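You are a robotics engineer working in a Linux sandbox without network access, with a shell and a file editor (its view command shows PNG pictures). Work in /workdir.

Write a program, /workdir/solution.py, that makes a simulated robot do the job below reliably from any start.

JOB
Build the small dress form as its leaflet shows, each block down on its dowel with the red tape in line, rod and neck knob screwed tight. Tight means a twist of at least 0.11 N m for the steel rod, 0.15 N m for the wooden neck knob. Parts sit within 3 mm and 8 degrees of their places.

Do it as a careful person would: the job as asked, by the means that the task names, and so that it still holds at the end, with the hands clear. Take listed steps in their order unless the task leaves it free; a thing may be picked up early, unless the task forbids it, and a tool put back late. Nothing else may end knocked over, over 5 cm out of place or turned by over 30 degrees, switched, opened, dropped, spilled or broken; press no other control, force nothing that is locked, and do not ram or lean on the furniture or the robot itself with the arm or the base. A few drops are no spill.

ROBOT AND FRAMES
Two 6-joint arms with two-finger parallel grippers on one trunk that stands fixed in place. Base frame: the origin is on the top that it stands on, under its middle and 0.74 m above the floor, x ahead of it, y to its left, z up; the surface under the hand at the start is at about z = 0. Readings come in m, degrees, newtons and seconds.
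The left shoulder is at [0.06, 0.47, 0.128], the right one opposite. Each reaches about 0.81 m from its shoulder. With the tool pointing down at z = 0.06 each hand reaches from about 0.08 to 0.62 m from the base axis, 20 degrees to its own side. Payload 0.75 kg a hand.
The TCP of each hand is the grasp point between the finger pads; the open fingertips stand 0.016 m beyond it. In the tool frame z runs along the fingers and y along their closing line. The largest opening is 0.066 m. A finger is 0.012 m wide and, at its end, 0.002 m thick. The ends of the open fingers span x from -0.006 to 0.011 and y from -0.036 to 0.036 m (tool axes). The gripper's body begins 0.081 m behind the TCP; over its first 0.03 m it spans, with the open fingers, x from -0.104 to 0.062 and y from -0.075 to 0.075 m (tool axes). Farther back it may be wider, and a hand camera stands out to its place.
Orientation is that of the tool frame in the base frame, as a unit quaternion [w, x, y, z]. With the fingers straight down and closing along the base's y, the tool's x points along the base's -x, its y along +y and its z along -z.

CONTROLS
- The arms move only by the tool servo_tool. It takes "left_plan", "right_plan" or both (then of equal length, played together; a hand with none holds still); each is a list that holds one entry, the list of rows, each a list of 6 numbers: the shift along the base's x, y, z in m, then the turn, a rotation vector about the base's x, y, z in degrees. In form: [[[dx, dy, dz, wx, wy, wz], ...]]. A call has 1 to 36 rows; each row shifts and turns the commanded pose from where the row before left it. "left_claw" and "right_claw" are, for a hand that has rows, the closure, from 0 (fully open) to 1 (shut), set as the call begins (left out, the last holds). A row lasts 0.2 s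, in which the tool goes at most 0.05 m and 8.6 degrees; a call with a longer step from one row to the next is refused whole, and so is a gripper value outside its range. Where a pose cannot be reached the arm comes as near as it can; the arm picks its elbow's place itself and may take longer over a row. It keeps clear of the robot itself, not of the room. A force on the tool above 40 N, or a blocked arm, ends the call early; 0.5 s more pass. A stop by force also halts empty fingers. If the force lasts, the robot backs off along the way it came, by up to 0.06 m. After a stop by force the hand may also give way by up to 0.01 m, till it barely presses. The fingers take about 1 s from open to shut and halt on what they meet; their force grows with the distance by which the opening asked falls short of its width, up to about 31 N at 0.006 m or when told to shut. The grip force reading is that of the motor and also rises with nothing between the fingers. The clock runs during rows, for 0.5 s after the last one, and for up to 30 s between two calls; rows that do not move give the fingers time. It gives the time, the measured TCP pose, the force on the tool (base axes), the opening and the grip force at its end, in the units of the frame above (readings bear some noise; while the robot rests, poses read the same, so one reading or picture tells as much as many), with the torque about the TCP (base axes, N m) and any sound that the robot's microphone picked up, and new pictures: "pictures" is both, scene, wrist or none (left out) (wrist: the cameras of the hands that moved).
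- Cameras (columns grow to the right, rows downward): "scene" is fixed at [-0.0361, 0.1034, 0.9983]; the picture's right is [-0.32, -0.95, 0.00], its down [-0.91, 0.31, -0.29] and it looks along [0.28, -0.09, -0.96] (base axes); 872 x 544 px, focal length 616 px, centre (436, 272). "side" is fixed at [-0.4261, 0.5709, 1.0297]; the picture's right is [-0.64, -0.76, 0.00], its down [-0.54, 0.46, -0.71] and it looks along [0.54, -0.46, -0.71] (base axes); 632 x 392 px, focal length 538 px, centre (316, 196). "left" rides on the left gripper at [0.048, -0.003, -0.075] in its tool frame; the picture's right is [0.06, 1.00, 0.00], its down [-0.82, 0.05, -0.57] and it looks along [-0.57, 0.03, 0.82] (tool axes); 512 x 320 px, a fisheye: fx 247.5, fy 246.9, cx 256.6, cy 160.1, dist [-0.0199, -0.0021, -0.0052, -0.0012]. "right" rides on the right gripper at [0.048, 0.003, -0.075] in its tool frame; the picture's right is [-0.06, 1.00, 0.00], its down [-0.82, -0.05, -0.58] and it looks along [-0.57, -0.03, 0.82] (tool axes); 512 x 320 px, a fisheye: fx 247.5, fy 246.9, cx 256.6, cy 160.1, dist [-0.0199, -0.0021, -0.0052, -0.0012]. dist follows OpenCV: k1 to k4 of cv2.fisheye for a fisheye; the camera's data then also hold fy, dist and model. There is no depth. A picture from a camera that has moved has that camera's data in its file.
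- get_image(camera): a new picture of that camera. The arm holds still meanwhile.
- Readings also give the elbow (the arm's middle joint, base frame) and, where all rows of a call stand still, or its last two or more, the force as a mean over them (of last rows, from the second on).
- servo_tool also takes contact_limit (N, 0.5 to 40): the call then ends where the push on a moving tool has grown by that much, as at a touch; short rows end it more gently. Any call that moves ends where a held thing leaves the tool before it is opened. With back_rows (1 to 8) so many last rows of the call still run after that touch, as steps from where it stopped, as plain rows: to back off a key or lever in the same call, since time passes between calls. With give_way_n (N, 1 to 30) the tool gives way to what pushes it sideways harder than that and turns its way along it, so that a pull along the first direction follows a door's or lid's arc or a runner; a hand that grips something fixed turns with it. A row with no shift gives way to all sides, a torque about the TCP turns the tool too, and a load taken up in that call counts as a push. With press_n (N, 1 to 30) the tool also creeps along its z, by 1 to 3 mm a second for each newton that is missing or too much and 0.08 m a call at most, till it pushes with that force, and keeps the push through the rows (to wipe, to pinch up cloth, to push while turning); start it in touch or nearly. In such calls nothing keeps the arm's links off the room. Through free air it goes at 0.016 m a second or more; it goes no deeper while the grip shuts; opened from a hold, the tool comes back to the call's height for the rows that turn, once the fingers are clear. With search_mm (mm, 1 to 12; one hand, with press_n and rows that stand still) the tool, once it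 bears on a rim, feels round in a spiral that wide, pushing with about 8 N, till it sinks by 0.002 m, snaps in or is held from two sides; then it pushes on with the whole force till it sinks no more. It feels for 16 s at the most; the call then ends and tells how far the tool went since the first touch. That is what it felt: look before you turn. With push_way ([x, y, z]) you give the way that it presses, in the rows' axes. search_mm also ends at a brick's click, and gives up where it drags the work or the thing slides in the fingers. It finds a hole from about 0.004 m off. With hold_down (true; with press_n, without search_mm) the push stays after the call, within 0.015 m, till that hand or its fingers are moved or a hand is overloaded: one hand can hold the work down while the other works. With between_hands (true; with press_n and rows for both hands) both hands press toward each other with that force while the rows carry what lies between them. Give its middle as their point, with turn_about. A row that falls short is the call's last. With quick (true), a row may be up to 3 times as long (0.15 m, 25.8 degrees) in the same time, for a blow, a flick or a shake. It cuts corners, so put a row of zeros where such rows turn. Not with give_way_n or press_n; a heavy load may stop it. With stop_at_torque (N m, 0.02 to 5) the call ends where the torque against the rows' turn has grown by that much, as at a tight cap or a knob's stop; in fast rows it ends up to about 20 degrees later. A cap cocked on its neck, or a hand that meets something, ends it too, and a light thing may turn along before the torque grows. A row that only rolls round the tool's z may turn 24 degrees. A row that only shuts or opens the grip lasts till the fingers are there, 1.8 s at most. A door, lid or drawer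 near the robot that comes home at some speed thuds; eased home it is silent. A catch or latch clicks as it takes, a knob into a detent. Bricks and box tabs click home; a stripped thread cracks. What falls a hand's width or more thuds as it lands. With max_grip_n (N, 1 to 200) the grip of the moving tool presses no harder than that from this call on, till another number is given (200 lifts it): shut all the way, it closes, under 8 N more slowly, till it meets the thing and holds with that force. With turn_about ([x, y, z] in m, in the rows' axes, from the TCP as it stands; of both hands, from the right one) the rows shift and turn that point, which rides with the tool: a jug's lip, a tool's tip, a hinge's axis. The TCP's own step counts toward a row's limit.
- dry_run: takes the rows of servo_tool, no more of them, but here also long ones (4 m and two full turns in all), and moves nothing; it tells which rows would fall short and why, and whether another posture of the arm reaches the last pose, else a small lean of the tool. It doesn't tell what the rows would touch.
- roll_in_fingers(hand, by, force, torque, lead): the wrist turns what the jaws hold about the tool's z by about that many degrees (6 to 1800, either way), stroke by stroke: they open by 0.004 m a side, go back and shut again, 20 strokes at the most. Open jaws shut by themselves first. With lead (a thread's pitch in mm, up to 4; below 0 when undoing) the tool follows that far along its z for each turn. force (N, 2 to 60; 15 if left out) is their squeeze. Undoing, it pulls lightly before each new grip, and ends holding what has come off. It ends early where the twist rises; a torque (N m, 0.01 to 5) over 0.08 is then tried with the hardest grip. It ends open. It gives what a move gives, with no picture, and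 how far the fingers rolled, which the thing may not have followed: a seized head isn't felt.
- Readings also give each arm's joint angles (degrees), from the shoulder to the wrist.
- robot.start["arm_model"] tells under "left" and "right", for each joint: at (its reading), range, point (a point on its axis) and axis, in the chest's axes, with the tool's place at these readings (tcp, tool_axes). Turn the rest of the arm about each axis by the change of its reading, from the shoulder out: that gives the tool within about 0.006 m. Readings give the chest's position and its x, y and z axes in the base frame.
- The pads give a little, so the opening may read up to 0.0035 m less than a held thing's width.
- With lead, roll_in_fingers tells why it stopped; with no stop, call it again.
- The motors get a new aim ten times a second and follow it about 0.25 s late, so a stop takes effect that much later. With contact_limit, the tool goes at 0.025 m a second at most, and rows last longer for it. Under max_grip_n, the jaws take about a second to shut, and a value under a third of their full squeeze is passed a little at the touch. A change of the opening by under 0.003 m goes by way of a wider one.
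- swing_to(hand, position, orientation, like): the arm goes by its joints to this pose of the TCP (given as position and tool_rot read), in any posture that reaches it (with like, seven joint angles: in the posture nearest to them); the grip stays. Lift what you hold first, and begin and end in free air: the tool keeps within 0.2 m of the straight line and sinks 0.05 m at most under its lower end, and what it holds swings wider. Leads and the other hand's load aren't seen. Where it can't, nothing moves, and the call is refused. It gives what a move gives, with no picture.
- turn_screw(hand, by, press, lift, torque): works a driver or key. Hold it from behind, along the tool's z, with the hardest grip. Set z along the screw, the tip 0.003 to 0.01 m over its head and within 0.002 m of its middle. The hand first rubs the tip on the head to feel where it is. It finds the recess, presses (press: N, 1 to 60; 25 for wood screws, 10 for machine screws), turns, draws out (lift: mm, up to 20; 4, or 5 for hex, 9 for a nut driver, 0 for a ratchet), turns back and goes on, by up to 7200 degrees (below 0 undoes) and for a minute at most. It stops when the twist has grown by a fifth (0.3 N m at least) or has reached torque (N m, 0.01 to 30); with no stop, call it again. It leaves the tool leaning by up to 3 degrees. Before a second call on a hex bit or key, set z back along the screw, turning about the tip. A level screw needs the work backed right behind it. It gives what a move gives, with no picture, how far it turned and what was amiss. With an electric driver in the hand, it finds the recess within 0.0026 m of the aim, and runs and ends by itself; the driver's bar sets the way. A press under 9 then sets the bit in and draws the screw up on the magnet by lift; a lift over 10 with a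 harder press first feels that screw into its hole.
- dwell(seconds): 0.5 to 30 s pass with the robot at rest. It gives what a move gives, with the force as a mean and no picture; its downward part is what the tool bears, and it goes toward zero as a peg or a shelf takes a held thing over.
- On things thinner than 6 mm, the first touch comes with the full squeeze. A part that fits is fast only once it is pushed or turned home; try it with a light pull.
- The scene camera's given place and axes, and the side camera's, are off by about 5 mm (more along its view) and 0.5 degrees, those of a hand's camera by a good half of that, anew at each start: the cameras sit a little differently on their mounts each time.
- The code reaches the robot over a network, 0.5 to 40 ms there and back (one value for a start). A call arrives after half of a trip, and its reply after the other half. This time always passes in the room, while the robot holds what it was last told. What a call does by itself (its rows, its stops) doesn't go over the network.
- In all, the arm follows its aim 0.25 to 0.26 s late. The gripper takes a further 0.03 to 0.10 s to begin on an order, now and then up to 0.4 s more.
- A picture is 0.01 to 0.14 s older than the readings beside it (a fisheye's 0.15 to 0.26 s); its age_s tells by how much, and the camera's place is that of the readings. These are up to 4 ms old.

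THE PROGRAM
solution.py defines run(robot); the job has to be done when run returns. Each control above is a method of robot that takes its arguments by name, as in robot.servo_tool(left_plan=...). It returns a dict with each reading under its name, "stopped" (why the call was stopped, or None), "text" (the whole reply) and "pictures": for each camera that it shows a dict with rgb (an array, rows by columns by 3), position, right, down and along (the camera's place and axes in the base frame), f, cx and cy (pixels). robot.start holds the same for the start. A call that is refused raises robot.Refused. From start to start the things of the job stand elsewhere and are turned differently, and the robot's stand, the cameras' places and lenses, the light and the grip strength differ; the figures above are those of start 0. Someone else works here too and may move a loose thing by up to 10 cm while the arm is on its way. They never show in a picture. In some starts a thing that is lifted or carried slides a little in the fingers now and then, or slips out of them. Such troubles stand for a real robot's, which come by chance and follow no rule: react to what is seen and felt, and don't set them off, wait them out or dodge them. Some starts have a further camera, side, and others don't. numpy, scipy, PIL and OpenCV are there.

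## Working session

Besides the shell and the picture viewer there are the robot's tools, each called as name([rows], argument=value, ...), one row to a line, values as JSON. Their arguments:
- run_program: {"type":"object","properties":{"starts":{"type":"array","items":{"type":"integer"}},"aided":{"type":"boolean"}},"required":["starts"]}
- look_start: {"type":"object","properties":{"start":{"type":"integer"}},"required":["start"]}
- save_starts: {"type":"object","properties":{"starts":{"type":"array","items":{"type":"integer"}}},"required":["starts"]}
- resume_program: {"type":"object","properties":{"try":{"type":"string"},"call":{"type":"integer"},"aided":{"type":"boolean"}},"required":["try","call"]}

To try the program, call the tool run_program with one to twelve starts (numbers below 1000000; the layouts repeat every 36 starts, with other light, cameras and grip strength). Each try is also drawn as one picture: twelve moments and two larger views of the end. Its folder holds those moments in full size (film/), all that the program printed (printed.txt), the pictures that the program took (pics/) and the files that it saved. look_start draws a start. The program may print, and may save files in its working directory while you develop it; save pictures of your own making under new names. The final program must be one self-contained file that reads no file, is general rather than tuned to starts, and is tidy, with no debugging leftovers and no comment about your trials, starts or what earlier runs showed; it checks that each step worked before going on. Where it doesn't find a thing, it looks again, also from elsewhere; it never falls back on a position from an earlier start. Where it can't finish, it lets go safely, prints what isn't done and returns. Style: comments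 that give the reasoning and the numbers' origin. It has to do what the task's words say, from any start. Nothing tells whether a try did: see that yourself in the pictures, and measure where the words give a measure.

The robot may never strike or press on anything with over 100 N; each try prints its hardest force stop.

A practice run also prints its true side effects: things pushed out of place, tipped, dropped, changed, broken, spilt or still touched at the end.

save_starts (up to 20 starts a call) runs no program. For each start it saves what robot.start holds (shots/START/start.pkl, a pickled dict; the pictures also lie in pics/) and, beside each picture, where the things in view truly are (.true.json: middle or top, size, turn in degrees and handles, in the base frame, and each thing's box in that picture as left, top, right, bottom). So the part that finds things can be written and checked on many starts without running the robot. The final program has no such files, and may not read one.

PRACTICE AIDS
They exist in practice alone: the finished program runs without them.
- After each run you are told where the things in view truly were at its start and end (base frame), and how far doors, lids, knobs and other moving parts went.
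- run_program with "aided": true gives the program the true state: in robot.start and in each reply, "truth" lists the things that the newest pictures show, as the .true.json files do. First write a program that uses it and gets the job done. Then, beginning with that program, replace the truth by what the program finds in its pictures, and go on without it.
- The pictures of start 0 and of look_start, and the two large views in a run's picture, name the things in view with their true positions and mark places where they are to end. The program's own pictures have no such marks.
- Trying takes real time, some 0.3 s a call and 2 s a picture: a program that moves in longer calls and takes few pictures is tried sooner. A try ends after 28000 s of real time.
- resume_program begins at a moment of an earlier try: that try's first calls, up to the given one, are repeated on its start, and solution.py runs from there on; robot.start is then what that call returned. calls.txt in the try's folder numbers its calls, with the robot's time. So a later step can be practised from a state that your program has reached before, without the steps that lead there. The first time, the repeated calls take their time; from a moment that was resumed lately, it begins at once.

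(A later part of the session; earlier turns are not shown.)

run_program(starts=[8,9,3,1,0], aided=true)

```text
start 8: the program ran to its end; ended at 341 s after 179 calls; force stops 0; side effects: df rod is still touched; picture: runs/020_start8/film.png
truly, at the start (base frame, m): dress form foot middle [0.192, -0.075, 0.017], turned -122.0 degrees; turned wooden riser middle [0.337, -0.227, 0.028], turned 89.0 degrees; hip block middle [0.314, 0.142, 0.035], turned -87.0 degrees; high hip block middle [0.175, 0.347, 0.028], turned 149.0 degrees; waist block middle [0.135, 0.236, 0.034], turned -16.0 degrees; bust block middle [0.346, 0.344, 0.034], turned -89.0 degrees; shoulder block middle [0.164, 0.079, 0.028], turned -168.0 degrees; neck piece middle [0.213, -0.33, 0.021], turned 107.0 degrees; steel rod middle [0.31, -0.315, 0.149], turned 90.0 degrees; wooden neck knob middle [0.074, -0.242, 0.015], turned -2.0 degrees; dress form leaflet middle [0.483, -0.041, 0.133], turned -91.0 degrees; block board middle [0.231, 0.207, 0.006], turned -93.0 degrees; stem board middle [0.24, -0.265, 0.012], turned -90.0 degrees; green t-shirt middle [0.483, 0.304, 0.029], its own corners (two of the hem, then the upper outer ends) [[0.502, 0.352, 0.002], [0.497, 0.286, 0.001], [0.503, 0.218, 0.001], [0.445, 0.369, 0.001]], the middle of its top edge [0.468, 0.249, 0.022], 20% lying open; orange t-shirt middle [0.494, -0.393, 0.029], its own corners (two of the hem, then the upper outer ends) [[0.474, -0.441, 0.002], [0.479, -0.376, 0.001], [0.473, -0.308, 0.001], [0.531, -0.459, 0.001]], the middle of its top edge [0.508, -0.339, 0.022], 20% lying open
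truly, at the end (base frame, m): dress form foot middle [0.184, -0.056, 0.017], turned -169.0 degrees; turned wooden riser middle [0.337, -0.227, 0.028], turned 88.0 degrees; hip block middle [0.314, 0.142, 0.035], turned -87.0 degrees; high hip block middle [0.175, 0.347, 0.028], turned 149.0 degrees; waist block middle [0.135, 0.236, 0.034], turned -16.0 degrees; bust block middle [0.346, 0.344, 0.034], turned -89.0 degrees; shoulder block middle [0.164, 0.079, 0.028], turned -168.0 degrees; neck piece middle [0.213, -0.33, 0.021], turned 107.0 degrees; steel rod middle [0.185, -0.056, 0.159], turned -85.0 degrees; wooden neck knob middle [0.074, -0.242, 0.015], turned -2.0 degrees; stem board middle [0.24, -0.265, 0.012], turned -90.0 degrees; dress form leaflet middle [0.483, -0.041, 0.133], turned -91.0 degrees; block board middle [0.231, 0.207, 0.006], turned -93.0 degrees; green t-shirt middle [0.483, 0.304, 0.029], its own corners (two of the hem, then the upper outer ends) [[0.502, 0.352, 0.002], [0.497, 0.286, 0.001], [0.503, 0.218, 0.001], [0.445, 0.369, 0.001]], the middle of its top edge [0.468, 0.249, 0.022], 20% lying open; purple shorts middle [0.314, 0.584, 0.022], its own corners (two of the hem, then the upper outer ends) [[0.291, 0.528, 0.002], [0.297, 0.637, 0.001], [0.32, 0.631, 0.015], [0.342, 0.624, 0.001]], the middle of its top edge [0.299, 0.67, 0.024], 29% lying open

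start 9: the program ran to its end; ended at 968 s after 625 calls; force stops 0; side effects: none; picture: runs/020_start9/film.png
truly, at the start (base frame, m): dress form foot middle [0.172, -0.137, 0.017], turned -90.0 degrees; turned wooden riser middle [0.269, -0.402, 0.028], turned -35.0 degrees; hip block middle [0.324, 0.06, 0.035], turned -84.0 degrees; high hip block middle [0.096, 0.114, 0.028], turned 136.0 degrees; waist block middle [0.326, -0.065, 0.022], turned -92.0 degrees; bust block middle [0.33, 0.197, 0.039], turned -81.0 degrees; shoulder block middle [0.214, 0.145, 0.031], turned -77.0 degrees; neck piece middle [0.055, -0.223, 0.009], turned 175.0 degrees; steel rod middle [0.326, -0.393, 0.149], turned 89.0 degrees; wooden neck knob middle [0.313, -0.144, 0.015], turned 125.0 degrees; block board middle [0.238, 0.119, 0.006], turned -90.0 degrees; dress form leaflet middle [0.475, -0.145, 0.133], turned -90.0 degrees; stem board middle [0.257, -0.341, 0.012], turned -91.0 degrees; green t-shirt middle [0.483, 0.204, 0.029], its own corners (two of the hem, then the upper outer ends) [[0.503, 0.252, 0.002], [0.497, 0.186, 0.001], [0.503, 0.118, 0.001], [0.445, 0.269, 0.001]], the middle of its top edge [0.468, 0.149, 0.022], 20% lying open; thread stand base middle [0.375, -0.145, 0.638], turned -90.0 degrees; orange t-shirt middle [0.494, -0.493, 0.029], its own corners (two of the hem, then the upper outer ends) [[0.474, -0.541, 0.002], [0.479, -0.476, 0.001], [0.473, -0.408, 0.001], [0.531, -0.559, 0.001]], the middle of its top edge [0.508, -0.439, 0.022], 20% lying open
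truly, at the end (base frame, m): dress form foot middle [0.176, -0.131, 0.017], turned -179.0 degrees; turned wooden riser middle [0.175, -0.131, 0.063], turned -68.0 degrees; hip block middle [0.177, -0.133, 0.102], turned -145.0 degrees; high hip block middle [0.177, -0.132, 0.137], turned -143.0 degrees; waist block middle [0.176, -0.131, 0.17], turned -141.0 degrees; bust block middle [0.173, -0.129, 0.21], turned -140.0 degrees; shoulder block middle [0.175, -0.131, 0.248], turned -139.0 degrees; neck piece middle [0.175, -0.131, 0.276], turned 55.0 degrees; steel rod middle [0.176, -0.131, 0.159], turned -140.0 degrees; wooden neck knob middle [0.176, -0.131, 0.299], turned 65.0 degrees; purple shorts middle [0.314, 0.484, 0.022], its own corners (two of the hem, then the upper outer ends) [[0.291, 0.428, 0.002], [0.297, 0.537, 0.001], [0.32, 0.531, 0.015], [0.342, 0.524, 0.001]], the middle of its top edge [0.299, 0.57, 0.024], 29% lying open; thread stand base middle [0.375, -0.145, 0.638], turned -90.0 degrees; folded brown shorts middle [0.432, 0.181, 0.627], turned -91.0 degrees; stem board middle [0.258, -0.34, 0.012], turned -91.0 degrees; dress form leaflet middle [0.475, -0.145, 0.133], turned -90.0 degrees; folded teal shorts middle [0.435, 0.179, 0.643], turned -89.0 degrees

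start 3: the program ran to its end; ended at 1050 s after 660 calls; force stops 0; side effects: none; picture: runs/020_start3/film.png
truly, at the start (base frame, m): dress form foot middle [0.254, 0.004, 0.017], turned 164.0 degrees; turned wooden riser middle [0.158, -0.114, 0.016], turned -77.0 degrees; hip block middle [0.302, 0.164, 0.035], turned 12.0 degrees; high hip block middle [0.206, 0.308, 0.032], turned -178.0 degrees; waist block middle [0.095, 0.271, 0.029], turned -5.0 degrees; bust block middle [0.322, 0.319, 0.039], turned -94.0 degrees; shoulder block middle [0.152, 0.179, 0.031], turned 176.0 degrees; neck piece middle [0.083, -0.278, 0.009], turned 140.0 degrees; steel rod middle [0.31, -0.265, 0.149], turned 90.0 degrees; wooden neck knob middle [0.119, -0.185, 0.015], turned -133.0 degrees; green t-shirt middle [0.483, 0.354, 0.029], its own corners (two of the hem, then the upper outer ends) [[0.503, 0.402, 0.002], [0.497, 0.336, 0.001], [0.503, 0.268, 0.001], [0.445, 0.419, 0.001]], the middle of its top edge [0.468, 0.299, 0.022], 20% lying open; dress form leaflet middle [0.478, 0.016, 0.133], turned -92.0 degrees; block board middle [0.239, 0.256, 0.006], turned -90.0 degrees; stem board middle [0.24, -0.215, 0.012], turned -90.0 degrees; thread stand base middle [0.375, 0.005, 0.638], turned -90.0 degrees; purple shorts middle [0.315, 0.634, 0.022], its own corners (two of the hem, then the upper outer ends) [[0.292, 0.578, 0.002], [0.297, 0.687, 0.001], [0.32, 0.681, 0.015], [0.342, 0.673, 0.001]], the middle of its top edge [0.299, 0.72, 0.024], 29% lying open
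truly, at the end (base frame, m): dress form foot middle [0.181, 0.053, 0.017], turned 163.0 degrees; turned wooden riser middle [0.181, 0.054, 0.063], turned -61.0 degrees; hip block middle [0.181, 0.055, 0.102], turned 18.0 degrees; high hip block middle [0.181, 0.055, 0.137], turned 18.0 degrees; waist block middle [0.181, 0.054, 0.178], turned 1.0 degrees; bust block middle [0.181, 0.049, 0.218], turned 2.0 degrees; shoulder block middle [0.181, 0.052, 0.256], turned -1.0 degrees; neck piece middle [0.083, -0.278, 0.009], turned 140.0 degrees; steel rod middle [0.181, 0.053, 0.159], turned -165.0 degrees; wooden neck knob middle [0.119, -0.185, 0.015], turned -133.0 degrees; stem board middle [0.239, -0.216, 0.012], turned -90.0 degrees; green t-shirt middle [0.483, 0.354, 0.029], its own corners (two of the hem, then the upper outer ends) [[0.503, 0.402, 0.002], [0.497, 0.336, 0.001], [0.503, 0.268, 0.001], [0.445, 0.419, 0.001]], the middle of its top edge [0.468, 0.299, 0.022], 20% lying open; purple shorts middle [0.315, 0.634, 0.022], its own corners (two of the hem, then the upper outer ends) [[0.292, 0.578, 0.002], [0.297, 0.687, 0.001], [0.32, 0.681, 0.015], [0.342, 0.673, 0.001]], the middle of its top edge [0.299, 0.72, 0.024], 29% lying open; orange t-shirt middle [0.493, -0.344, 0.029], its own corners (two of the hem, then the upper outer ends) [[0.473, -0.392, 0.002], [0.479, -0.326, 0.001], [0.473, -0.258, 0.001], [0.531, -0.409, 0.001]], the middle of its top edge [0.508, -0.289, 0.022], 20% lying open

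start 1: the program ran to its end; ended at 429 s after 240 calls; force stops 0; side effects: none; picture: runs/020_start1/film.png
truly, at the start (base frame, m): dress form foot middle [0.263, 0.015, 0.017], turned 130.0 degrees; turned wooden riser middle [0.354, -0.325, 0.016], turned 139.0 degrees; hip block middle [0.376, 0.195, 0.035], turned -84.0 degrees; high hip block middle [0.25, 0.368, 0.032], turned 174.0 degrees; waist block middle [0.199, 0.249, 0.034], turned 90.0 degrees; bust block middle [0.371, 0.396, 0.034], turned 92.0 degrees; shoulder block middle [0.289, 0.193, 0.031], turned -87.0 degrees; neck piece middle [0.383, -0.19, 0.021], turned -73.0 degrees; steel rod middle [0.36, -0.265, 0.149], turned 90.0 degrees; wooden neck knob middle [0.274, -0.294, 0.027], turned 95.0 degrees; dress form leaflet middle [0.528, 0.007, 0.133], turned -90.0 degrees; stem board middle [0.29, -0.215, 0.012], turned -90.0 degrees; block board middle [0.29, 0.255, 0.006], turned -90.0 degrees; orange t-shirt middle [0.543, -0.343, 0.029], its own corners (two of the hem, then the upper outer ends) [[0.524, -0.391, 0.002], [0.529, -0.326, 0.001], [0.523, -0.258, 0.001], [0.581, -0.409, 0.001]], the middle of its top edge [0.558, -0.289, 0.022], 20% lying open; green t-shirt middle [0.532, 0.354, 0.029], its own corners (two of the hem, then the upper outer ends) [[0.552, 0.402, 0.002], [0.547, 0.336, 0.001], [0.553, 0.268, 0.001], [0.495, 0.419, 0.001]], the middle of its top edge [0.518, 0.299, 0.022], 20% lying open; thread stand base middle [0.425, 0.005, 0.638], turned -90.0 degrees
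truly, at the end (base frame, m): dress form foot middle [0.16, -0.045, 0.017], turned 102.0 degrees; turned wooden riser middle [0.354, -0.325, 0.016], turned 139.0 degrees; hip block middle [0.376, 0.195, 0.035], turned -84.0 degrees; high hip block middle [0.25, 0.368, 0.032], turned 174.0 degrees; waist block middle [0.199, 0.249, 0.034], turned 90.0 degrees; bust block middle [0.371, 0.396, 0.034], turned 92.0 degrees; shoulder block middle [0.289, 0.193, 0.031], turned -87.0 degrees; neck piece middle [0.383, -0.19, 0.021], turned -73.0 degrees; steel rod middle [0.16, -0.045, 0.159], turned 90.0 degrees; wooden neck knob middle [0.274, -0.294, 0.027], turned 95.0 degrees; block board middle [0.29, 0.255, 0.006], turned -90.0 degrees; stem board middle [0.29, -0.215, 0.012], turned -90.0 degrees; dress form leaflet middle [0.528, 0.007, 0.133], turned -90.0 degrees

start 0: the program ran to its end; ended at 579 s after 364 calls; force stops 0; side effects: none; picture: runs/020_start0/film.png
truly, at the start (base frame, m): dress form foot middle [0.28, -0.038, 0.017], turned 119.0 degrees; turned wooden riser middle [0.219, -0.362, 0.016], turned 57.0 degrees; hip block middle [0.376, 0.145, 0.035], turned -84.0 degrees; high hip block middle [0.13, 0.154, 0.02], turned 83.0 degrees; waist block middle [0.23, 0.251, 0.034], turned 48.0 degrees; bust block middle [0.347, 0.303, 0.039], turned -58.0 degrees; shoulder block middle [0.289, 0.143, 0.031], turned -87.0 degrees; neck piece middle [0.157, -0.251, 0.009], turned 31.0 degrees; steel rod middle [0.361, -0.317, 0.149], turned 87.0 degrees; wooden neck knob middle [0.283, -0.364, 0.015], turned -55.0 degrees; dress form leaflet middle [0.525, -0.045, 0.133], turned -90.0 degrees; block board middle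 [0.29, 0.205, 0.006], turned -90.0 degrees; stem board middle [0.294, -0.264, 0.012], turned -93.0 degrees; green t-shirt middle [0.533, 0.304, 0.029], its own corners (two of the hem, then the upper outer ends) [[0.553, 0.352, 0.002], [0.547, 0.286, 0.001], [0.553, 0.218, 0.001], [0.495, 0.369, 0.001]], the middle of its top edge [0.518, 0.249, 0.022], 20% lying open; folded brown shorts middle [0.482, 0.281, 0.627], turned -91.0 degrees; folded teal shorts middle [0.485, 0.278, 0.643], turned -89.0 degrees
truly, at the end (base frame, m): dress form foot middle [0.239, -0.09, 0.017], turned 106.0 degrees; turned wooden riser middle [0.219, -0.362, 0.016], turned 57.0 degrees; hip block middle [0.376, 0.145, 0.035], turned -84.0 degrees; high hip block middle [0.13, 0.154, 0.02], turned 83.0 degrees; waist block middle [0.23, 0.251, 0.034], turned 48.0 degrees; bust block middle [0.347, 0.303, 0.039], turned -58.0 degrees; shoulder block middle [0.289, 0.143, 0.031], turned -87.0 degrees; neck piece middle [0.157, -0.251, 0.009], turned 31.0 degrees; steel rod middle [0.239, -0.09, 0.159], turned -80.0 degrees; wooden neck knob middle [0.283, -0.364, 0.015], turned -55.0 degrees; stem board middle [0.293, -0.264, 0.012], turned -93.0 degrees; orange t-shirt middle [0.543, -0.394, 0.029], its own corners (two of the hem, then the upper outer ends) [[0.523, -0.442, 0.002], [0.529, -0.376, 0.001], [0.523, -0.308, 0.001], [0.581, -0.459, 0.001]], the middle of its top edge [0.558, -0.339, 0.022], 20% lying open; folded brown shorts middle [0.482, 0.281, 0.627], turned -91.0 degrees; folded teal shorts middle [0.485, 0.278, 0.643], turned -89.0 degrees; purple shorts middle [0.365, 0.584, 0.022], its own corners (two of the hem, then the upper outer ends) [[0.342, 0.528,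 0.002], [0.347, 0.637, 0.001], [0.37, 0.631, 0.015], [0.392, 0.623, 0.001]], the middle of its top edge [0.349, 0.67, 0.024], 29% lying open; green t-shirt middle [0.533, 0.304, 0.029], its own corners (two of the hem, then the upper outer ends) [[0.553, 0.352, 0.002], [0.547, 0.286, 0.001], [0.553, 0.218, 0.001], [0.495, 0.369, 0.001]], the middle of its top edge [0.518, 0.249, 0.022], 20% lying open
```

```bash
cd /workdir; grep -v "refit\|register\|settle" runs/020_start9/out.txt | sed 's/  */ /g' | cut -c1-200 | tail -n +3
```

```text
== place_foot foot call 86 sim 178 real 281 cpu 22 rss 244
 fetch rod right 0.0 [ 326. -391.9 13.2] None
 gripped rod 0.0091 0.01 [-0.1 -0. 1.5 -0.1 -0.5 0.2]
 hold rod [0.61, 0.19, 0.18, 0.18, 0.15] [-0.5 -1.2 -0.9 -0.2 0.1 -0. ] vs truth [ 0.4 -0.6 0.6] yaw -0 tilt 0/0
 steer [ 1.9 5.8 9.3 1.4 -0.5 0.1] [1.0, 1.5, 8.8] 0.0
 down [ 0.2 1.1 252.6] q6 -153.0 [1.0, 1.5, 8.8] [-0.15, 0.03, 0.0] 0.0091 true [0. 2.] z 0.034 yaw -61.0 tilt 0 rod -61.0 foot -90.0 0
 rolled [ -0.7 -0. 252.3] q6 -49.0 [0.1, 0.1, 6.3] [-0.07, -0.01, 0.05] 0.009 true [ 1. -1.] z 0.034 yaw -160.0 tilt 1 rod -160.0 foot -90.0 0
 rolled [ 0.2 -0.5 252.3] q6 55.0 [0.5, 0.8, 6.7] [-0.09, -0.15, 0.1] 0.009 true [-2. 0.] z 0.034 yaw 97.0 tilt 1 rod 97.0 foot -90.0 0
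 rolled [ 0.2 -1.8 251.9] q6 160.0 [1.3, -1.1, 4.5] [-0.07, -0.09, 0.06] 0.009 true [ 1. -1.] z 0.034 yaw -7.0 tilt 1 rod -7.0 foot -90.0 0
 steer [-0.6 0.7 2.3 0.3 0. -0.3] [-1.0, -1.8, -3.7] 0.02
 hold rod [0.66, 0.21, 0.18, 0.19, 0.17] [-1.4 -3.1 0.7 -1. 0.6 0. ] vs truth [ 0.9 -0.7 0.4] yaw -0 tilt 1/1
 hold rod [0.62, 0.18, 0.19, 0.2, 0.2] [ 0.1 0.9 0.2 -0.1 -0. 0. ] vs truth [1.1 0.6 0.6] yaw -0 tilt 0/0
 steer [ 1.2 3.8 5.3 0.8 -0.2 -0.1] [0.2, 2.3, 6.5] -0.03
 down [ -0.6 -0.8 247.7] q6 -153.0 [0.2, 2.3, 6.5] [-0.12, 0.04, -0.03] 0.009 true [-1. 0.] z 0.03 yaw -53.0 tilt 0 rod -53.0 foot -90.0 0
 rolled [ -1. -0.5 247.4] q6 -50.0 [1.2, 3.5, 1.4] [-0.16, 0.13, 0.06] 0.0091 true [-1. -1.] z 0.029 yaw -160.0 tilt 0 rod -160.0 foot -90.0 0
 rolled [ 0.5 -0.3 246.7] q6 56.0 [1.3, 4.1, 4.1] [-0.35, -0.15, 0.11] 0.0091 true [0. 0.] z 0.029 yaw 95.0 tilt 0 rod 95.0 foot -90.0 0
 rolled [ -0.1 -1.3 246.3] q6 160.0 [0.9, 2.9, -0.6] [-0.08, 0.22, 0.06] 0.009 true [-1. 0.] z 0.029 yaw -12.0 tilt 0 rod -12.0 foot -90.0 0
 steer [-4.3 -8.3 -9. -1.5 0.7 -0.2] [-0.6, -4.1, -17.5] 0.0
 steer [ 0.6 -0.4 0.2 0.1 0.1 -0.4] [0.6, 1.5, -0.2] -0.01
 stroke [ 0.7 -0.3 239.3] q6 159.0 [0.6, 1.5, -1.3] [0.07, -0.02, 0.06] 0.0092 true [0. 0.] z 0.027 yaw 30.0 tilt 0 rod 30.0 foot -90.0 0
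 stroke [ 1. 0. 240.6] q6 159.0 [0.1, -4.0, -0.3] [-0.02, 0.06, 0.05] 0.0091 true [0. 1.] z 0.026 yaw 71.0 tilt 0 rod 71.0 foot -90.0 0
 stroke [ 1.1 -0. 240. ] q6 160.0 [1.5, 1.2, 0.1] [0.11, -0.05, 0.05] 0.0091 true [0. 0.] z 0.025 yaw 112.0 tilt 0 rod 112.0 foot -90.0 0
 stroke [ 1. -0. 239.4] q6 159.0 [-0.1, -2.0, 0.0] [0.13, -0.1, 0.05] 0.0094 true [0. 1.] z 0.024 yaw 154.0 tilt 0 rod 154.0 foot -91.0 0
 stroke [ 0.7 -0.7 240.7] q6 159.0 [1.7, 0.5, -0.6] [0.1, -0.11, 0.08] 0.0094 true [0. 0.] z 0.023 yaw -165.0 tilt 0 rod -165.0 foot -91.0 0
 stroke [ 0.9 -0.6 239.6] q6 159.0 [-0.1, -0.4, 0.0] [-0.02, -0.01, 0.11] 0.0094 true [0. 0.] z 0.022 yaw -42.0 tilt 0 rod -42.0 foot -91.0 0
 stroke [ 0.8 -0.4 239.1] q6 159.0 [-1.0, -1.1, 0.5] [-0.07, 0.0, 0.12] 0.0095 true [0. 0.] z 0.022 yaw -42.0 tilt 0 rod -42.0 foot -91.0 0
== fit_rod rod call 206 sim 353 real 565 cpu 27 rss 244
 swing 0 [-0.4 -0.6 -0.4 -0.3 0.3 0. ] [ 6.2 -3.1 39.2] q6 -147.0 [1.8, 1.5, -1.4] [-0.05, 0.01, 0.05] 0.0454 true [0. 0.] z 0.022 yaw -42.0 tilt 0 rod -42.0 foot -91.0 0
 swing 0 [-0.7 0.6 -0.7 -0.1 0.2 0.2] [ 5.6 -2.6 39. ] q6 -148.0 [1.5, 2.2, -1.1] [-0.03, -0.01, 0.05] 0.0454 true [0. 0.] z 0.022 yaw -42.0 tilt 0 rod -42.0 foot -91.0 0
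 swing 0 [-0.3 0.2 -1.3 -0.2 0.1 0.3] [ 5.6 -3.7 38.4] q6 -149.0 [1.5, 2.3, -2.0] [-0.05, 0.05, 0.03] 0.0454 true [0. 0.] z 0.022 yaw -42.0 tilt 0 rod -42.0 foot -91.0 0
 swing 0 [-1.3 -0.1 -0.1 -0.2 0.1 0.1] [ 4.1 -4.5 39.6] q6 -150.0 [1.2, 0.8, -1.2] [-0.02, 0.01, 0.02] 0.0454 true [0. 0.] z 0.022 yaw -42.0 tilt 0 rod -42.0 foot -91.0 0
 swing 0 [-0.2 0.1 0. -0.2 -0. 0.3] [ 4.7 -4.8 39.7] q6 -152.0 [1.7, 1.2, -1.3] [0.01, 0.06, 0.08] 0.0454 true [0. 0.] z 0.022 yaw -42.0 tilt 0 rod -42.0 foot -91.0 0
 swing 0 [-0.3 -0.1 0.1 -0.4 0.1 0.3] [ 4.1 -5.6 39.8] q6 -154.0 [1.7, 1.2, -2.8] [0.02, 0.03, 0.05] 0.0454 true [0. 0.] z 0.022 yaw -42.0 tilt 0 rod -42.0 foot -91.0 0
 swing 1 [-0.3 0.3 0.3 -0.1 0.5 0.2] [ 6.2 -2.2 40. ] q6 -147.0 [1.3, 2.1, 2.3] [-0.1, 0.04, 0.16] 0.026 true [0. 0.] z 0.022 yaw -46.0 tilt 0 rod -46.0 foot -91.0 0
 swing 1 [-1.3 0.8 0.2 -0.1 0.5 0.2] [ 5. -2.3 39.9] q6 -148.0 [1.7, 1.8, 1.7] [-0.01, 0.02, 0.07] 0.0252 true [0. 0.] z 0.022 yaw -46.0 tilt 0 rod -46.0 foot -91.0 0
 swing 1 [-1.6 1.4 0.1 -0.1 0.4 0.5] [ 4.3 -2.4 39.7] q6 -149.0 [1.6, 2.4, 3.3] [-0.1, 0.09, 0.18] 0.025 true [0. 0.] z 0.022 yaw -48.0 tilt 0 rod -48.0 foot -91.0 0
 swing 1 [-1.5 1.6 0.1 -0.2 0.3 0.2] [ 3.9 -2.8 39.8] q6 -150.0 [2.0, 3.5, 1.7] [0.0, 0.02, 0.26] 0.0251 true [0. 0.] z 0.022 yaw -54.0 tilt 0 rod -54.0 foot -91.0 0
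 swing 1 [-2. 2.1 -0. -0.1 0.2 0.4] [ 3. -2.8 39.6] q6 -152.0 [1.2, 3.8, 0.4] [0.03, -0.03, 0.26] 0.0251 true [0. 0.] z 0.022 yaw -54.0 tilt 0 rod -54.0 foot -91.0 0
 swing 1 [-2.4 3.3 0.1 0.1 0.3 0.7] [ 2. -2.1 39.8] q6 -154.0 [1.7, 8.5, -1.2] [0.05, 0.02, 0.28] 0.0245 true [0. 0.] z 0.022 yaw -54.0 tilt 0 rod -54.0 foot -91.0 0
== tighten_rod rod call 243 sim 403 real 647 cpu 36 rss 244
 fetch riser right 55.0 [ 269. -401.5 11.9] None
 [245] servo_tool: None ["right hand out of reach, approached as far as the arm can: row 27 (row 27: the arm would meet the robot's body; short by 0.005 m and 4.0 degrees)"]
riser, attempt 1: the right arm stopped: out of reach
 fetch riser right 55.0 [ 269. -401.5 11.9] None
 gripped riser 0.0345 0.038 [-0.6 1.5 -0.5 0.1 0.1 -0. ]
 hold riser [0.47, 0.33, 0.36, 0.18, 0.22] [-3.6 0. -1.6 -0.4 -0.8 0. ] vs truth [-1. -0.2 -1.9] yaw -0 tilt 1/1
 hold riser [0.5, 0.32, 0.27, 0.19, 0.21] [ 2. -0.1 2. -0.2 2.5 -0. ] vs truth [ 1.6 0. -0.8] yaw -0 tilt 2/1
 steer [-0.3 0.3 1. 0. 0. -0. ] [-0.2, 1.1, 1.5] 0.01
 steer [ 0.8 -0.2 1.7 0.3 -0.1 -0.2] [1.5, 1.4, 1.5] -0.02
 steer [ 1.8 0.1 1.7 0.1 0.2 -0.9] [2.0, 0.3, 1.5] -0.02
 steer [ 2.3 0.4 4.1 0.4 -0.4 -0.8] [1.0, -1.7, 6.1] 0.03
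 seated riser [-0.8 -0.3 3. -0. -0. -1.3] vs truth [-0.8 -0.3 2. ] yaw -0 tilt 0/0
== thread riser call 278 sim 452 real 720 cpu 37 rss 244
 fetch hip block right -20.0 [323.2 59.1 12. ] (array([ 246., -348., 12.]), np.float64(0.0))
 gripped hip block 0.0548 0.05632 [-0.6 -0.9 -1.1 -0.1 -0.1 -0.2]
 hold hip block [0.6, 0.33, 0.6, 0.31, 0.23] [-0.3 0.9 0.3 0. -0.3 -0.3] vs truth [-0.9 -0.3 0.4] yaw -1 tilt 0/0
 steer [ 2.2 1. 2.8 0.3 -0.2 -0. ] [-3.2, -1.7, 12.2] -0.01
 fetch hip block right 55.0 [ 248. -347. 11.8] None
 gripped hip block 0.0548 0.05632 [-0.8 0.8 -0.1 0. -0. -0.1]
 hold hip block [0.58, 0.32, 0.38, 0.25, 0.29] [-0.3 -1.5 -1.7 -1.4 -1.1 1.3] vs truth [-1. -1.5 -2.3] yaw 0 tilt 2/0
 steer [ 0.5 -0.5 -1.3 -0.3 -0.2 0. ] [1.3, 1.8, -0.1] 0.04
 steer [ 0.4 -0.4 1.8 0.2 -0.1 -0.2] [0.4, 0.5, 0.2] -0.02
 steer [ 0.8 -0.6 1. -0. -0.2 0.2] [1.4, -1.4, 1.8] 0.04
 steer [ 1. -0.2 2.2 0.1 -0.1 0.1] [0.2, -4.3, 3.8] 0.01
 seated hip block [ 0.7 0.5 -0.1 0. 0. -0.7] vs truth [-1.3 -1.5 -1.1] yaw -1 tilt 0/0
== thread hip block call 328 sim 525 real 839 cpu 42 rss 244
 fetch high hip block left 55.0 [102.5 113.9 8.2] None
 gripped high hip block 0.0502 0.04806 [ 0.2 0.2 0.9 0.2 -0.1 0. ]
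 hold high hip block [0.7, 0.65, 0.56, 0.31, 0.11] [-0.3 0.3 -2.5 -0.1 -0.3 1.5] vs truth [-0.3 -1. -2.3] yaw 2 tilt 0/0
 steer [-0.2 -1.5 -5.7 0.8 0.1 0. ] [0.6, -6.6, 0.7] 0.01
 steer [ 0.7 -1.2 -5.8 0.6 0.2 0.2] [0.6, -4.1, 1.4] 0.0
 steer [ 1.1 -0.7 3.8 -0.2 -0.4 0.5] [-0.3, 1.1, 0.8] 0.05
 steer [ 0.6 -1.6 7.7 -0.6 -0.6 0.6] [-1.7, 9.2, 6.0] 0.09
 steer [ 0.9 -0.8 2.8 0.1 -0.2 0.3] [-0.9, 6.0, 0.8] -0.03
 seated high hip block [-0.5 1.2 0.6 -0. -0. 4.1] vs truth [-1.5 -0.8 -0.4] yaw -1 tilt 0/0
== thread high hip block call 358 sim 574 real 908 cpu 45 rss 244
 fetch waist block right 55.0 [326.2 -65.1 0.1] None
 gripped waist block 0.0428 0.0422 [-0.2 -0.3 -0.7 -0.4 0.2 0.2]
 hold waist block [0.65, 0.34, 0.43, 0.2, 0.23] [ 0.9 0.1 -1.7 -0.7 -0.5 -1.4] vs truth [ 0.8 -1. -2.1] yaw -2 tilt 1/0
 steer [ 1.3 -0. 1.4 -0. -0.1 -0.2] [2.2, 1.0, 1.0] 0.02
 steer [ 0.1 0.3 2.8 0.4 0.1 -0.5] [0.1, 0.3, 1.3] -0.03
 steer [ 1.5 0. 3.1 0.4 -0.3 0.2] [2.2, -4.8, 3.4] 0.03
 steer [ 1.4 0.2 3.8 0.4 -0.1 0. ] [-0.8, -3.0, 2.7] -0.04
 seated waist block [ 0.7 -1.1 -1.1 -0. 0. -0.1] vs truth [ 0.7 -1.1 -2.6] yaw -3 tilt 0/0
== thread waist block call 388 sim 616 real 969 cpu 46 rss 244
 fetch bust block left 55.0 [334.5 197.1 11.5] None
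 gripped bust block 0.0527 0.057 [ 1.8 -1.2 2.2 -0.3 -0.6 -0. ]
 hold bust block [0.48, 0.27, 0.21, 0.2, 0.22] [-1.1 3.9 -3.3 0.8 1.3 -4.2] vs truth [ 2.1 0.4 -3. ] yaw -4 tilt 2/0
 hold bust block [0.48, 0.28, 0.22, 0.25, 0.22] [-0. 0.3 0.1 -0.1 0.1 0. ] vs truth [ 2.5 1.3 -3.5] yaw -4 tilt 0/2
 steer [ 0.2 -2.1 -7.3 0.9 0.2 0.1] [0.7, -6.4, 0.1] 0.02
 steer [-0.9 -0.5 0. -0. -0.1 -0.1] [1.2, -2.8, 1.3] 0.0
 steer [-0.4 -0.6 3.1 -0.3 -0.3 0. ] [0.0, 0.5, 2.1] 0.03
 steer [-0.2 -0.3 2. -0.2 -0.3 0.1] [-0.5, -1.1, -0.1] 0.01
 seated bust block [ 0.5 0.4 -1. 0. 0. 4. ] vs truth [ 2.5 2.4 -2.5] yaw 0 tilt 0/0
== thread bust block call 421 sim 661 real 1038 cpu 48 rss 244
 fetch shoulder block left 0.0 [215.8 144.3 12.1] (array([246., 102., 12.]), np.float64(0.0))
 gripped shoulder block 0.0409 0.037725 [ 0.5 -0.3 -0.4 0.2 0.1 -0.2]
 hold shoulder block [0.64, 0.33, 0.38, 0.18, 0.33] [-0.4 -0.6 -0.7 -0.5 -0.1 0.6] vs truth [ 2.6 -1.8 -0. ] yaw 1 tilt 1/0
 steer [ 0.4 -0.9 3.1 -0.2 0.1 0.1] [-0.7, 3.1, 10.7] -0.1
 fetch shoulder block right 55.0 [246.2 101. 12.8] None
 gripped shoulder block 0.0427 0.037725 [-0.8 0.2 0.8 0.1 -0.2 0.3]
 hold shoulder block [0.77, 0.77, 0.42, 0.26, 0.27] [ 0.1 -0.6 -1.3 0.7 0.5 0.8] vs truth [ 2.1 -0.5 -1.6] yaw 1 tilt 1/0
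 steer [ 1.4 0.4 1. -0.3 -0.1 -0.4] [1.1, 1.8, 1.4] 0.01
 steer [-0.6 1.9 12. 1.8 0.1 -0.5] [2.4, -4.2, 12.0] 0.01
 hold shoulder block [0.58, 0.28, 0.58, 0.2, 0.2] [ 0.6 -1.6 -1.4 -6.4 -4.9 0.1] vs truth [ 0.8 -0.6 -2.8] yaw 1 tilt 8/9
 hold shoulder block [0.45, 0.25, 0.32, 0.15, 0.16] [-0.2 0.2 1.8 -1.3 -0.3 -0.9] vs truth [ 0.7 -0.3 -0.7] yaw -0 tilt 2/1
 steer [-0.3 0.2 0.9 0.2 -0. -0.1] [0.0, 0.4, 0.7] 0.03
 steer [-0.8 0.7 2.8 0.6 0.1 -0.3] [-1.1, -1.2, 2.3] -0.01
 steer [0. 0.1 2.1 0.3 0.3 0.2] [-0.9, -2.4, 2.3] 0.07
 steer [-0.5 0.5 4.5 0.6 0.4 0.2] [-0.2, -4.4, 5.7] 0.08
 seated shoulder block [ 0.5 0.7 1.9 -0. -0. 0.6] vs truth [1.5 0.7 0.9] yaw -0 tilt 0/0
== thread shoulder block call 496 sim 756 real 1189 cpu 52 rss 244
 fetch neck piece right 55.0 [ 56.2 -222.7 0. ] None
 gripped neck piece 0.0255 0.027 [ 0. -0.1 1.4 0. 0.2 -0.4]
 hold neck piece [0.73, 0.81, 0.73, 0.2, 0.18] [-3. 0.3 0. -1.4 -0.4 -0.2] vs truth [-1.6 -0. -0.9] yaw -0 tilt 2/2
 steer [-0.3 0.7 0.5 0.2 0.1 0.1] [-0.7, 0.1, 0.6] 0.01
 steer [-0.7 0.4 3.4 0.3 0. 0.2] [-0.6, -0.4, 1.2] -0.01
 steer [-0.5 0.5 3.5 0.5 -0.1 0.2] [-2.0, 0.3, 7.1] -0.02
 seated neck piece [-0.1 0.2 -0.6 0. -0. 0.2] vs truth [-0.1 -0.8 -1.6] yaw -0 tilt 0/0
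== thread neck piece call 523 sim 802 real 1255 cpu 56 rss 244
 fetch neck knob right 0.0 [ 313.5 -143.8 0.2] None
 gripped neck knob 0.0269 0.028 [-0.4 -2. -0.1 -0.6 0.1 -0.1]
 hold neck knob [0.65, 0.5, 0.64, 0.3, 0.28] [-2. 0.8 -1.1 0.8 0.1 -0. ] vs truth [-0.5 -0.4 -0.5] yaw -0 tilt 1/0
 steer [-0.1 -0.4 2.9 0.4 -0.2 0.1] [1.2, 1.1, 4.0] 0.01
 down [ -0.3 -1.2 311.3] q6 -154.0 [1.2, 1.1, 4.0] [-0.15, 0.04, 0.01] 0.0269 true [0. 0.] z 0.291 yaw -130.0 tilt 0 rod -54.0 foot -91.0 0
 rolled [ -0.1 0.3 311. ] q6 -50.0 [0.8, 3.9, 6.3] [-0.15, 0.16, 0.06] 0.0269 true [0. 0.] z 0.291 yaw 126.0 tilt 0 rod -54.0 foot -91.0 0
 rolled [ 1.2 -1. 310.8] q6 56.0 [1.7, 1.7, -0.8] [0.02, -0.09, 0.08] 0.0269 true [ 0. -1.] z 0.29 yaw 21.0 tilt 0 rod -54.0 foot -91.0 0
 rolled [ 0.3 -2. 310.7] q6 160.0 [1.6, 0.8, -2.4] [0.12, 0.0, 0.05] 0.0268 true [0. 0.] z 0.29 yaw -83.0 tilt 0 rod -54.0 foot -91.0 0
 steer [ 0.3 0.2 -10. -1.9 0.6 -0.2] [-1.5, -3.2, -16.4] -0.02
 steer [ 0.3 0.4 -0.1 -0.3 0.1 -0. ] [1.0, 3.0, 3.4] -0.07
 stroke [ -1.1 -3.2 304.3] q6 159.0 [1.9, 1.8, -0.2] [-0.07, -0.02, 0.03] 0.026 true [-2. -2.] z 0.289 yaw -42.0 tilt 1 rod -54.0 foot -91.0 1
 stroke [ 0.6 0.6 304.2] q6 159.0 [-1.3, -2.5, -0.5] [-0.02, -0.17, 0.05] 0.0261 true [0. 0.] z 0.288 yaw -9.0 tilt 0 rod -54.0 foot -91.0 0
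 stroke [ 0.5 -0.6 303.4] q6 160.0 [0.4, -0.5, -2.4] [-0.12, 0.0, 0.07] 0.0267 true [0. 0.] z 0.287 yaw 32.0 tilt 0 rod -54.0 foot -91.0 0
 stroke [ 0.4 -0.2 302.9] q6 160.0 [-0.2, -1.7, 0.1] [0.07, 0.09, 0.04] 0.0263 true [0. 0.] z 0.286 yaw 74.0 tilt 0 rod -54.0 foot -92.0 0
 stroke [ 0.3 -1. 302.7] q6 159.0 [0.7, -2.1, 0.9] [0.11, 0.16, 0.1] 0.0267 true [0. 0.] z 0.286 yaw 113.0 tilt 0 rod -55.0 foot -92.0 0
 stroke [ 1.2 1.6 305.2] q6 159.0 [1.0, 1.0, -0.9] [-0.04, 0.03, 0.11] 0.0266 true [ 0. -1.] z 0.285 yaw -176.0 tilt 0 rod -59.0 foot -96.0 0
 [610] servo_tool: stopped in row 13 (right hand): the held thing left the tool; the commanded pose is now the measured one ['stopped in row 13 (right hand): the held thing left the tool; the commande
neck knob, attempt 1: the right arm stopped: stopped in row 13 (right hand): the held thing left the tool; the commanded pose is now the measured one
 fetch neck knob right 0.0 [ 171.6 -136.8 283.5] None
 gripped neck knob 0.026 0.028 [ 1. -0.1 0.2 0. -0. -0.2]
 [625] servo_tool: stopped in row 4 (right hand): the held thing left the tool; the commanded pose is now the measured one ['stopped in row 4 (right hand): the held thing left the tool; the commanded 
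neck knob, attempt 2: the right arm stopped: stopped in row 4 (right hand): the held thing left the tool; the commanded pose is now the measured one
Traceback (most recent call last):
 File "solution.py", line 9, in run
 B.persist(f,p);save(B,f.__name__+' '+p.name)
 ~~~~~~~~~^^^^^
 File "/workdir/src/h_build.py", line 216, in persist
 raise Hopeless('six attempts failed')
ph.Hopeless: six attempts failed
```

View /workdir/runs/020_start9/film.png

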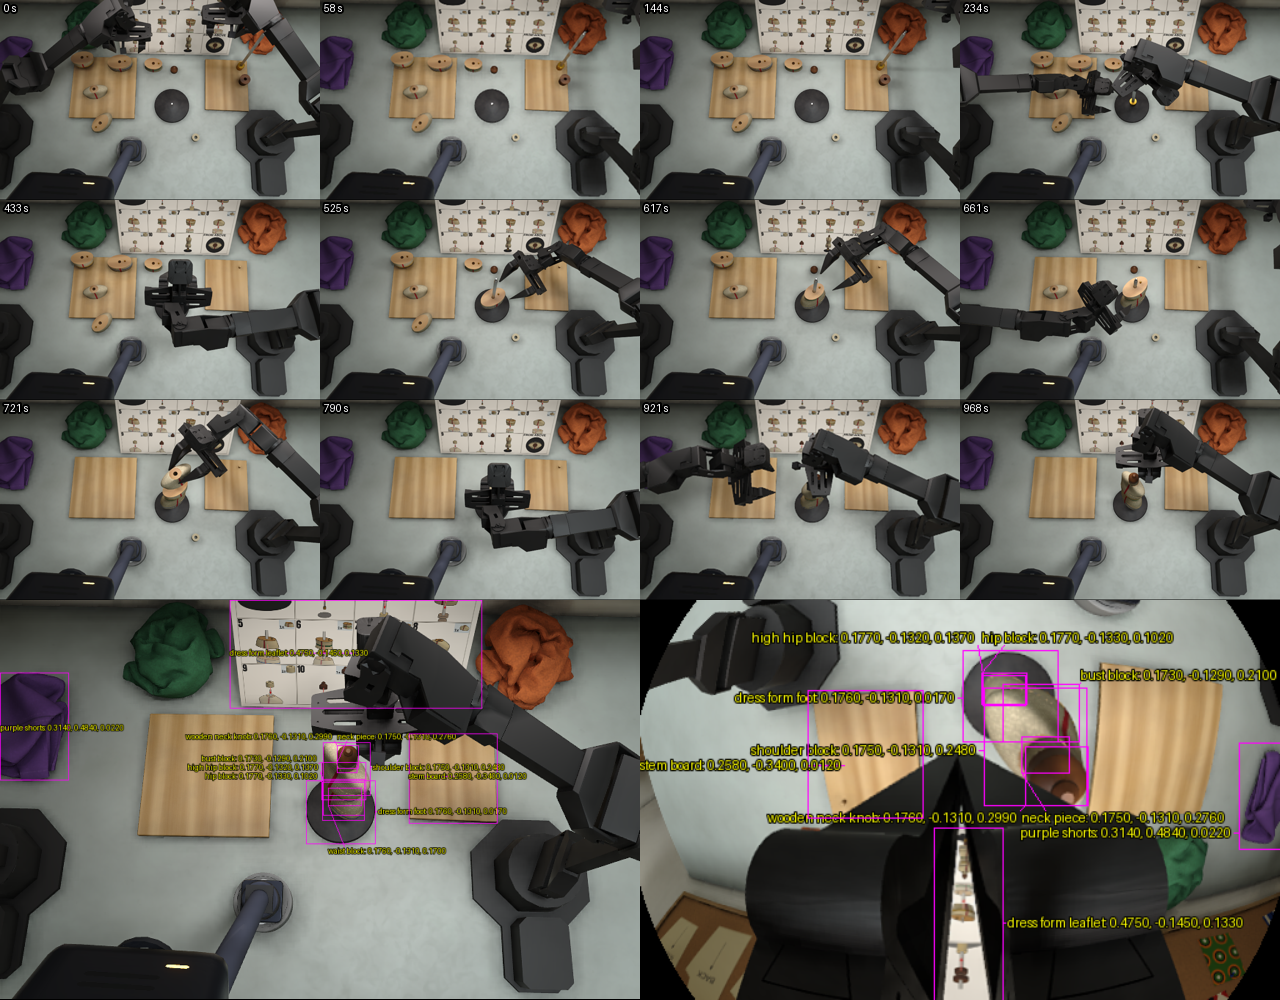

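```bash
cd /workdir; f(){ grep -v "refit\|register\|settle\|swing 0\|^ *File\|^ *~~\|Traceback\|B.persist\|raise " runs/020_start$1/out.txt | sed 's/  */ /g' | cut -c1-190; }; echo 8; f 8 | tail -n +12 | head -24; echo 1; f 1 | grep -v "rolled\|hold" | tail -n 24; echo 0; f 0 | grep -v "rolled\|hold\|steer" | tail -n 28
```

```text
8
 steer [-2.7 -8.8 -9.4 -1.7 0.5 0.1] [-1.6, -4.0, -17.1] -0.05
 steer [-2.8 -2.7 0.1 -0.6 0.4 0.2] [-1.8, 1.9, 0.2] -0.01
 stroke [ -1.3 -0.4 241.7] q6 159.0 [1.8, 2.2, 0.5] [0.08, -0.01, 0.06] 0.0095 true [0. 0.] z 0.027 yaw 47.0 tilt 0 rod 47.0 foot -122.0 0
 stroke [ -1.6 0.6 240.6] q6 159.0 [-0.8, -2.0, 0.0] [-0.06, 0.05, 0.05] 0.0094 true [0. 0.] z 0.026 yaw 89.0 tilt 0 rod 89.0 foot -122.0 0
 stroke [ -1.5 0.2 238.6] q6 160.0 [0.4, 3.4, 0.1] [-0.07, -0.02, 0.06] 0.0093 true [0. 0.] z 0.025 yaw 130.0 tilt 0 rod 130.0 foot -122.0 0
 stroke [ -1.4 0.7 241.8] q6 160.0 [-1.7, -3.4, 0.3] [0.02, -0.01, 0.04] 0.0093 true [0. 0.] z 0.024 yaw 172.0 tilt 0 rod 172.0 foot -122.0 0
 stroke [ -1.5 -1.2 239. ] q6 160.0 [0.7, 1.1, -1.8] [-0.03, 0.02, 0.05] 0.0093 true [ 0. -1.] z 0.023 yaw -147.0 tilt 0 rod -147.0 foot -123.0 0
 stroke [ 2.1 2.8 242. ] q6 160.0 [1.1, 3.2, 0.1] [-0.01, 0.1, 0.01] 0.0057 true [-1. -1.] z 0.023 yaw -46.0 tilt 1 rod -46.0 foot -135.0 1
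 [171] servo_tool: stopped in row 14 (right hand): the held thing left the tool; the commanded pose is now the measured one ['stopped in row 14 (right hand): the held thing left the tool; th
rod, attempt 1: the right arm stopped: stopped in row 14 (right hand): the held thing left the tool; the commanded pose is now the measured one
 fetch rod right 0.0 [182.5 -73.1 22.5] None
rod, attempt 2: the rod is not where it was expected
ph.Hopeless: six attempts failed
1
 foot [259.6 13.7 -1.9] [179.6 -66.3 -1.9] [549.4 421.1] [548.1 137.3] 0.006
 gripped foot 0.0002 0.0076 [-0.2 0.6 0.4 -0.1 0. -0.2]
 foot [174.5 -12. -1.1] [174.5 -68. -1.1] [550. 418.] [357.3 81.4] 0.005
 gripped foot 0.0074 0.0076 [0.6 0.5 1.2 0.2 0.1 0.1]
 steer [-5. 8.1 -0.2 1. -0. 0.6] [0.2, 11.1, 0.3] 0.0
 foot [169.6 -59.5 0. ] [177.6 -67.5 0. ] [550.2 419.3] [51.4 31.2] 0.005
== place_foot foot call 134 sim 268 real 399 cpu 28 rss 244
 fetch rod right 0.0 [ 354.9 -267. 8.8] None
 gripped rod 0.0092 0.01 [-1. 0.5 -0.3 0.1 0.2 -0.1]
 steer [ 2.3 4.9 9.1 1.2 -0.6 -0.1] [0.6, 1.6, 7.0] 0.0
 down [ -2.6 -2.7 251.1] q6 -150.0 [0.6, 1.6, 7.0] [-0.17, 0.03, 0.0] 0.0092 true [-3. 0.] z 0.034 yaw -45.0 tilt 2 rod -45.0 foot 133.0 0
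 steer [-1.7 -7.8 -9.8 -1.6 0.4 -0.3] [-0.5, -4.8, -17.2] -0.02
 steer [ 2.2 -1.3 -0.3 -0.4 -0.1 -0.3] [1.4, 3.5, 0.6] 0.01
 stroke [ 2.6 -1.3 239.8] q6 159.0 [0.3, -2.2, 0.0] [-0.04, 0.11, 0.05] 0.0097 true [0. 0.] z 0.028 yaw 48.0 tilt 0 rod 48.0 foot 132.0 0
 stroke [ 2.3 -1.9 238. ] q6 159.0 [2.6, 0.3, 0.0] [-0.03, 0.07, 0.04] 0.0092 true [0. 0.] z 0.027 yaw 90.0 tilt 0 rod 90.0 foot 132.0 0
 stroke [ 0.1 -0.8 239.4] q6 159.0 [2.7, -1.3, 0.1] [-0.15, 0.08, 0.07] 0.0091 true [-1. 1.] z 0.026 yaw 131.0 tilt 1 rod 131.0 foot 131.0 1
 stroke [ 1.7 -1.6 240.2] q6 160.0 [1.2, 2.0, 0.6] [-0.07, 0.13, 0.06] 0.0095 true [0. 0.] z 0.025 yaw 175.0 tilt 0 rod 175.0 foot 131.0 0
 stroke [ 1.6 -2.1 240.5] q6 159.0 [1.6, -3.9, 0.8] [-0.05, 0.08, 0.02] 0.0095 true [0. 0.] z 0.024 yaw -143.0 tilt 0 rod -143.0 foot 131.0 0
 stroke [ 1.3 -1.2 239.1] q6 160.0 [2.3, -0.3, -0.8] [-0.08, 0.09, 0.07] 0.0093 true [0. 0.] z 0.023 yaw -100.0 tilt 0 rod -100.0 foot 131.0 0
 stroke [-10. 4. 241.8] q6 159.0 [-0.4, 2.1, -0.1] [-0.15, 0.12, 0.06] 0.0093 true [ 0. -1.] z 0.022 yaw 90.0 tilt 0 rod 90.0 foot 102.0 0
== fit_rod rod call 238 sim 425 real 633 cpu 33 rss 244
rod, attempt 1: the right arm cannot reach there
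rod, attempt 2: the right arm cannot reach there
ph.Hopeless: six attempts failed
0
 down [ -0.5 1.6 253.5] q6 -146.0 [1.8, 3.4, 6.3] [-0.15, 0.07, 0.0] 0.0094 true [1. 3.] z 0.034 yaw -65.0 tilt 0 rod -65.0 foot 119.0 0
 down [ -0.8 -0.4 253.2] q6 -146.0 [2.1, 3.2, 7.1] [-0.21, 0.03, -0.05] 0.0094 true [1. 1.] z 0.034 yaw -64.0 tilt 0 rod -64.0 foot 119.0 0
rod, attempt 1: the rod does not take the thread
 fetch rod right 0.0 [ 155.1 -167.2 -2.4] None
 gripped rod 0.0095 0.01 [ 0.2 -0.1 0.6 -0. -0. -0.1]
 down [ -1. -1. 245.] q6 -146.0 [1.5, 4.1, 3.7] [-0.16, 0.03, 0.03] 0.0095 true [0. 0.] z 0.03 yaw -67.0 tilt 0 rod -67.0 foot 119.0 0
 stroke [ -2.9 1.3 238.5] q6 159.0 [-0.6, -0.1, 0.3] [0.04, 0.04, 0.04] 0.0089 true [0. 0.] z 0.027 yaw 34.0 tilt 0 rod 34.0 foot 118.0 0
 stroke [ -2.4 1.6 240.2] q6 160.0 [0.3, 3.3, -1.2] [0.06, 0.03, 0.08] 0.0093 true [ 0. -2.] z 0.027 yaw 76.0 tilt 1 rod 76.0 foot 114.0 1
 stroke [ -1.6 0.6 240.9] q6 159.0 [0.1, 1.9, 0.0] [0.12, -0.06, 0.09] 0.009 true [-1. 0.] z 0.025 yaw 117.0 tilt 0 rod 117.0 foot 113.0 0
 stroke [ -1.3 1.9 240.4] q6 160.0 [-2.2, -1.0, 0.5] [-0.06, 0.12, 0.06] 0.0091 true [0. 0.] z 0.024 yaw 160.0 tilt 0 rod 160.0 foot 113.0 0
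 stroke [ -1.8 -0.6 240.4] q6 159.0 [0.2, -1.9, -3.0] [-0.08, 0.03, 0.05] 0.0095 true [0. 0.] z 0.023 yaw -158.0 tilt 0 rod -158.0 foot 111.0 0
 stroke [ -2. -1.3 240.6] q6 159.0 [0.0, 0.6, -0.4] [-0.01, -0.01, 0.13] 0.0092 true [0. 0.] z 0.022 yaw -61.0 tilt 0 rod -61.0 foot 111.0 0
 stroke [ -3.8 4.6 244.5] q6 160.0 [-0.8, 2.3, -1.0] [-0.14, 0.06, 0.07] 0.0 true [ 1. -10.] z 0.025 yaw -73.0 tilt 4 rod -73.0 foot 106.0 4
== fit_rod rod call 323 sim 530 real 874 cpu 66 rss 240
 swing 1 [-7. -1.1 -0.3 0. -0.2 -0.6] [-4.5 5.5 39.4] q6 132.0 [-3.5, 1.2, -0.2] [0.02, 0.04, 0.15] 0.0255 true [0. 0.] z 0.022 yaw -72.0 tilt 0 rod -72.0 foot 106.0 0
 swing 1 [-6.9 -0.7 -0. 0.3 -0.2 -0.6] [-3.7 5.6 39.7] q6 127.0 [-3.8, 1.7, 0.5] [0.06, 0.12, 0.21] 0.0249 true [0. 1.] z 0.022 yaw -73.0 tilt 0 rod -73.0 foot 106.0 0
 swing 1 [-6.9 -0.7 -0.1 0.1 -0.1 -0.5] [-3.1 5.2 39.6] q6 124.0 [-3.7, 2.8, -0.2] [0.13, 0.05, 0.25] 0.0248 true [0. 1.] z 0.022 yaw -79.0 tilt 0 rod -79.0 foot 106.0 0
 swing 1 [-7.1 -1.3 0. 0.1 -0. -0.8] [-2.7 4.2 39.7] q6 121.0 [-5.5, 5.3, -0.2] [0.01, -0.01, 0.35] 0.0255 true [0. 0.] z 0.022 yaw -80.0 tilt 0 rod -80.0 foot 106.0 0
 swing 1 [-8. -2.3 0.1 0.5 -0.4 -0.8] [-3. 2.6 39.7] q6 118.0 [-5.6, 3.4, -0.1] [-0.06, -0.02, 0.32] 0.0259 true [0. 0.] z 0.022 yaw -80.0 tilt 0 rod -80.0 foot 106.0 0
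 swing 1 [-8.2 -2.3 0.1 0.2 -0.5 -0.6] [-2.7 2.1 39.8] q6 115.0 [-5.8, 1.5, 0.2] [-0.04, -0.02, 0.18] 0.026 true [0. 0.] z 0.022 yaw -80.0 tilt 0 rod -80.0 foot 106.0 0
== tighten_rod rod call 359 sim 565 real 930 cpu 67 rss 240
 fetch riser right 55.0 [ 218.8 -358.6 -0.6] None
 [362] servo_tool: None ["right hand out of reach, approached as far as the arm can: row 18 (row 18: the arm would meet the robot's body; short by 0.005 m and 2.0 degrees)"]
riser, attempt 1: the right arm stopped: out of reach
 fetch riser right 55.0 [ 218.8 -358.6 -0.6] None
 [364] servo_tool: None ["right hand out of reach, approached as far as the arm can: row 1 (row 1: the arm would meet the robot's body; short by 0.01 m and 4.0 degrees)"]
riser, attempt 2: the right arm stopped: out of reach
ph.Hopeless: six attempts failed
```

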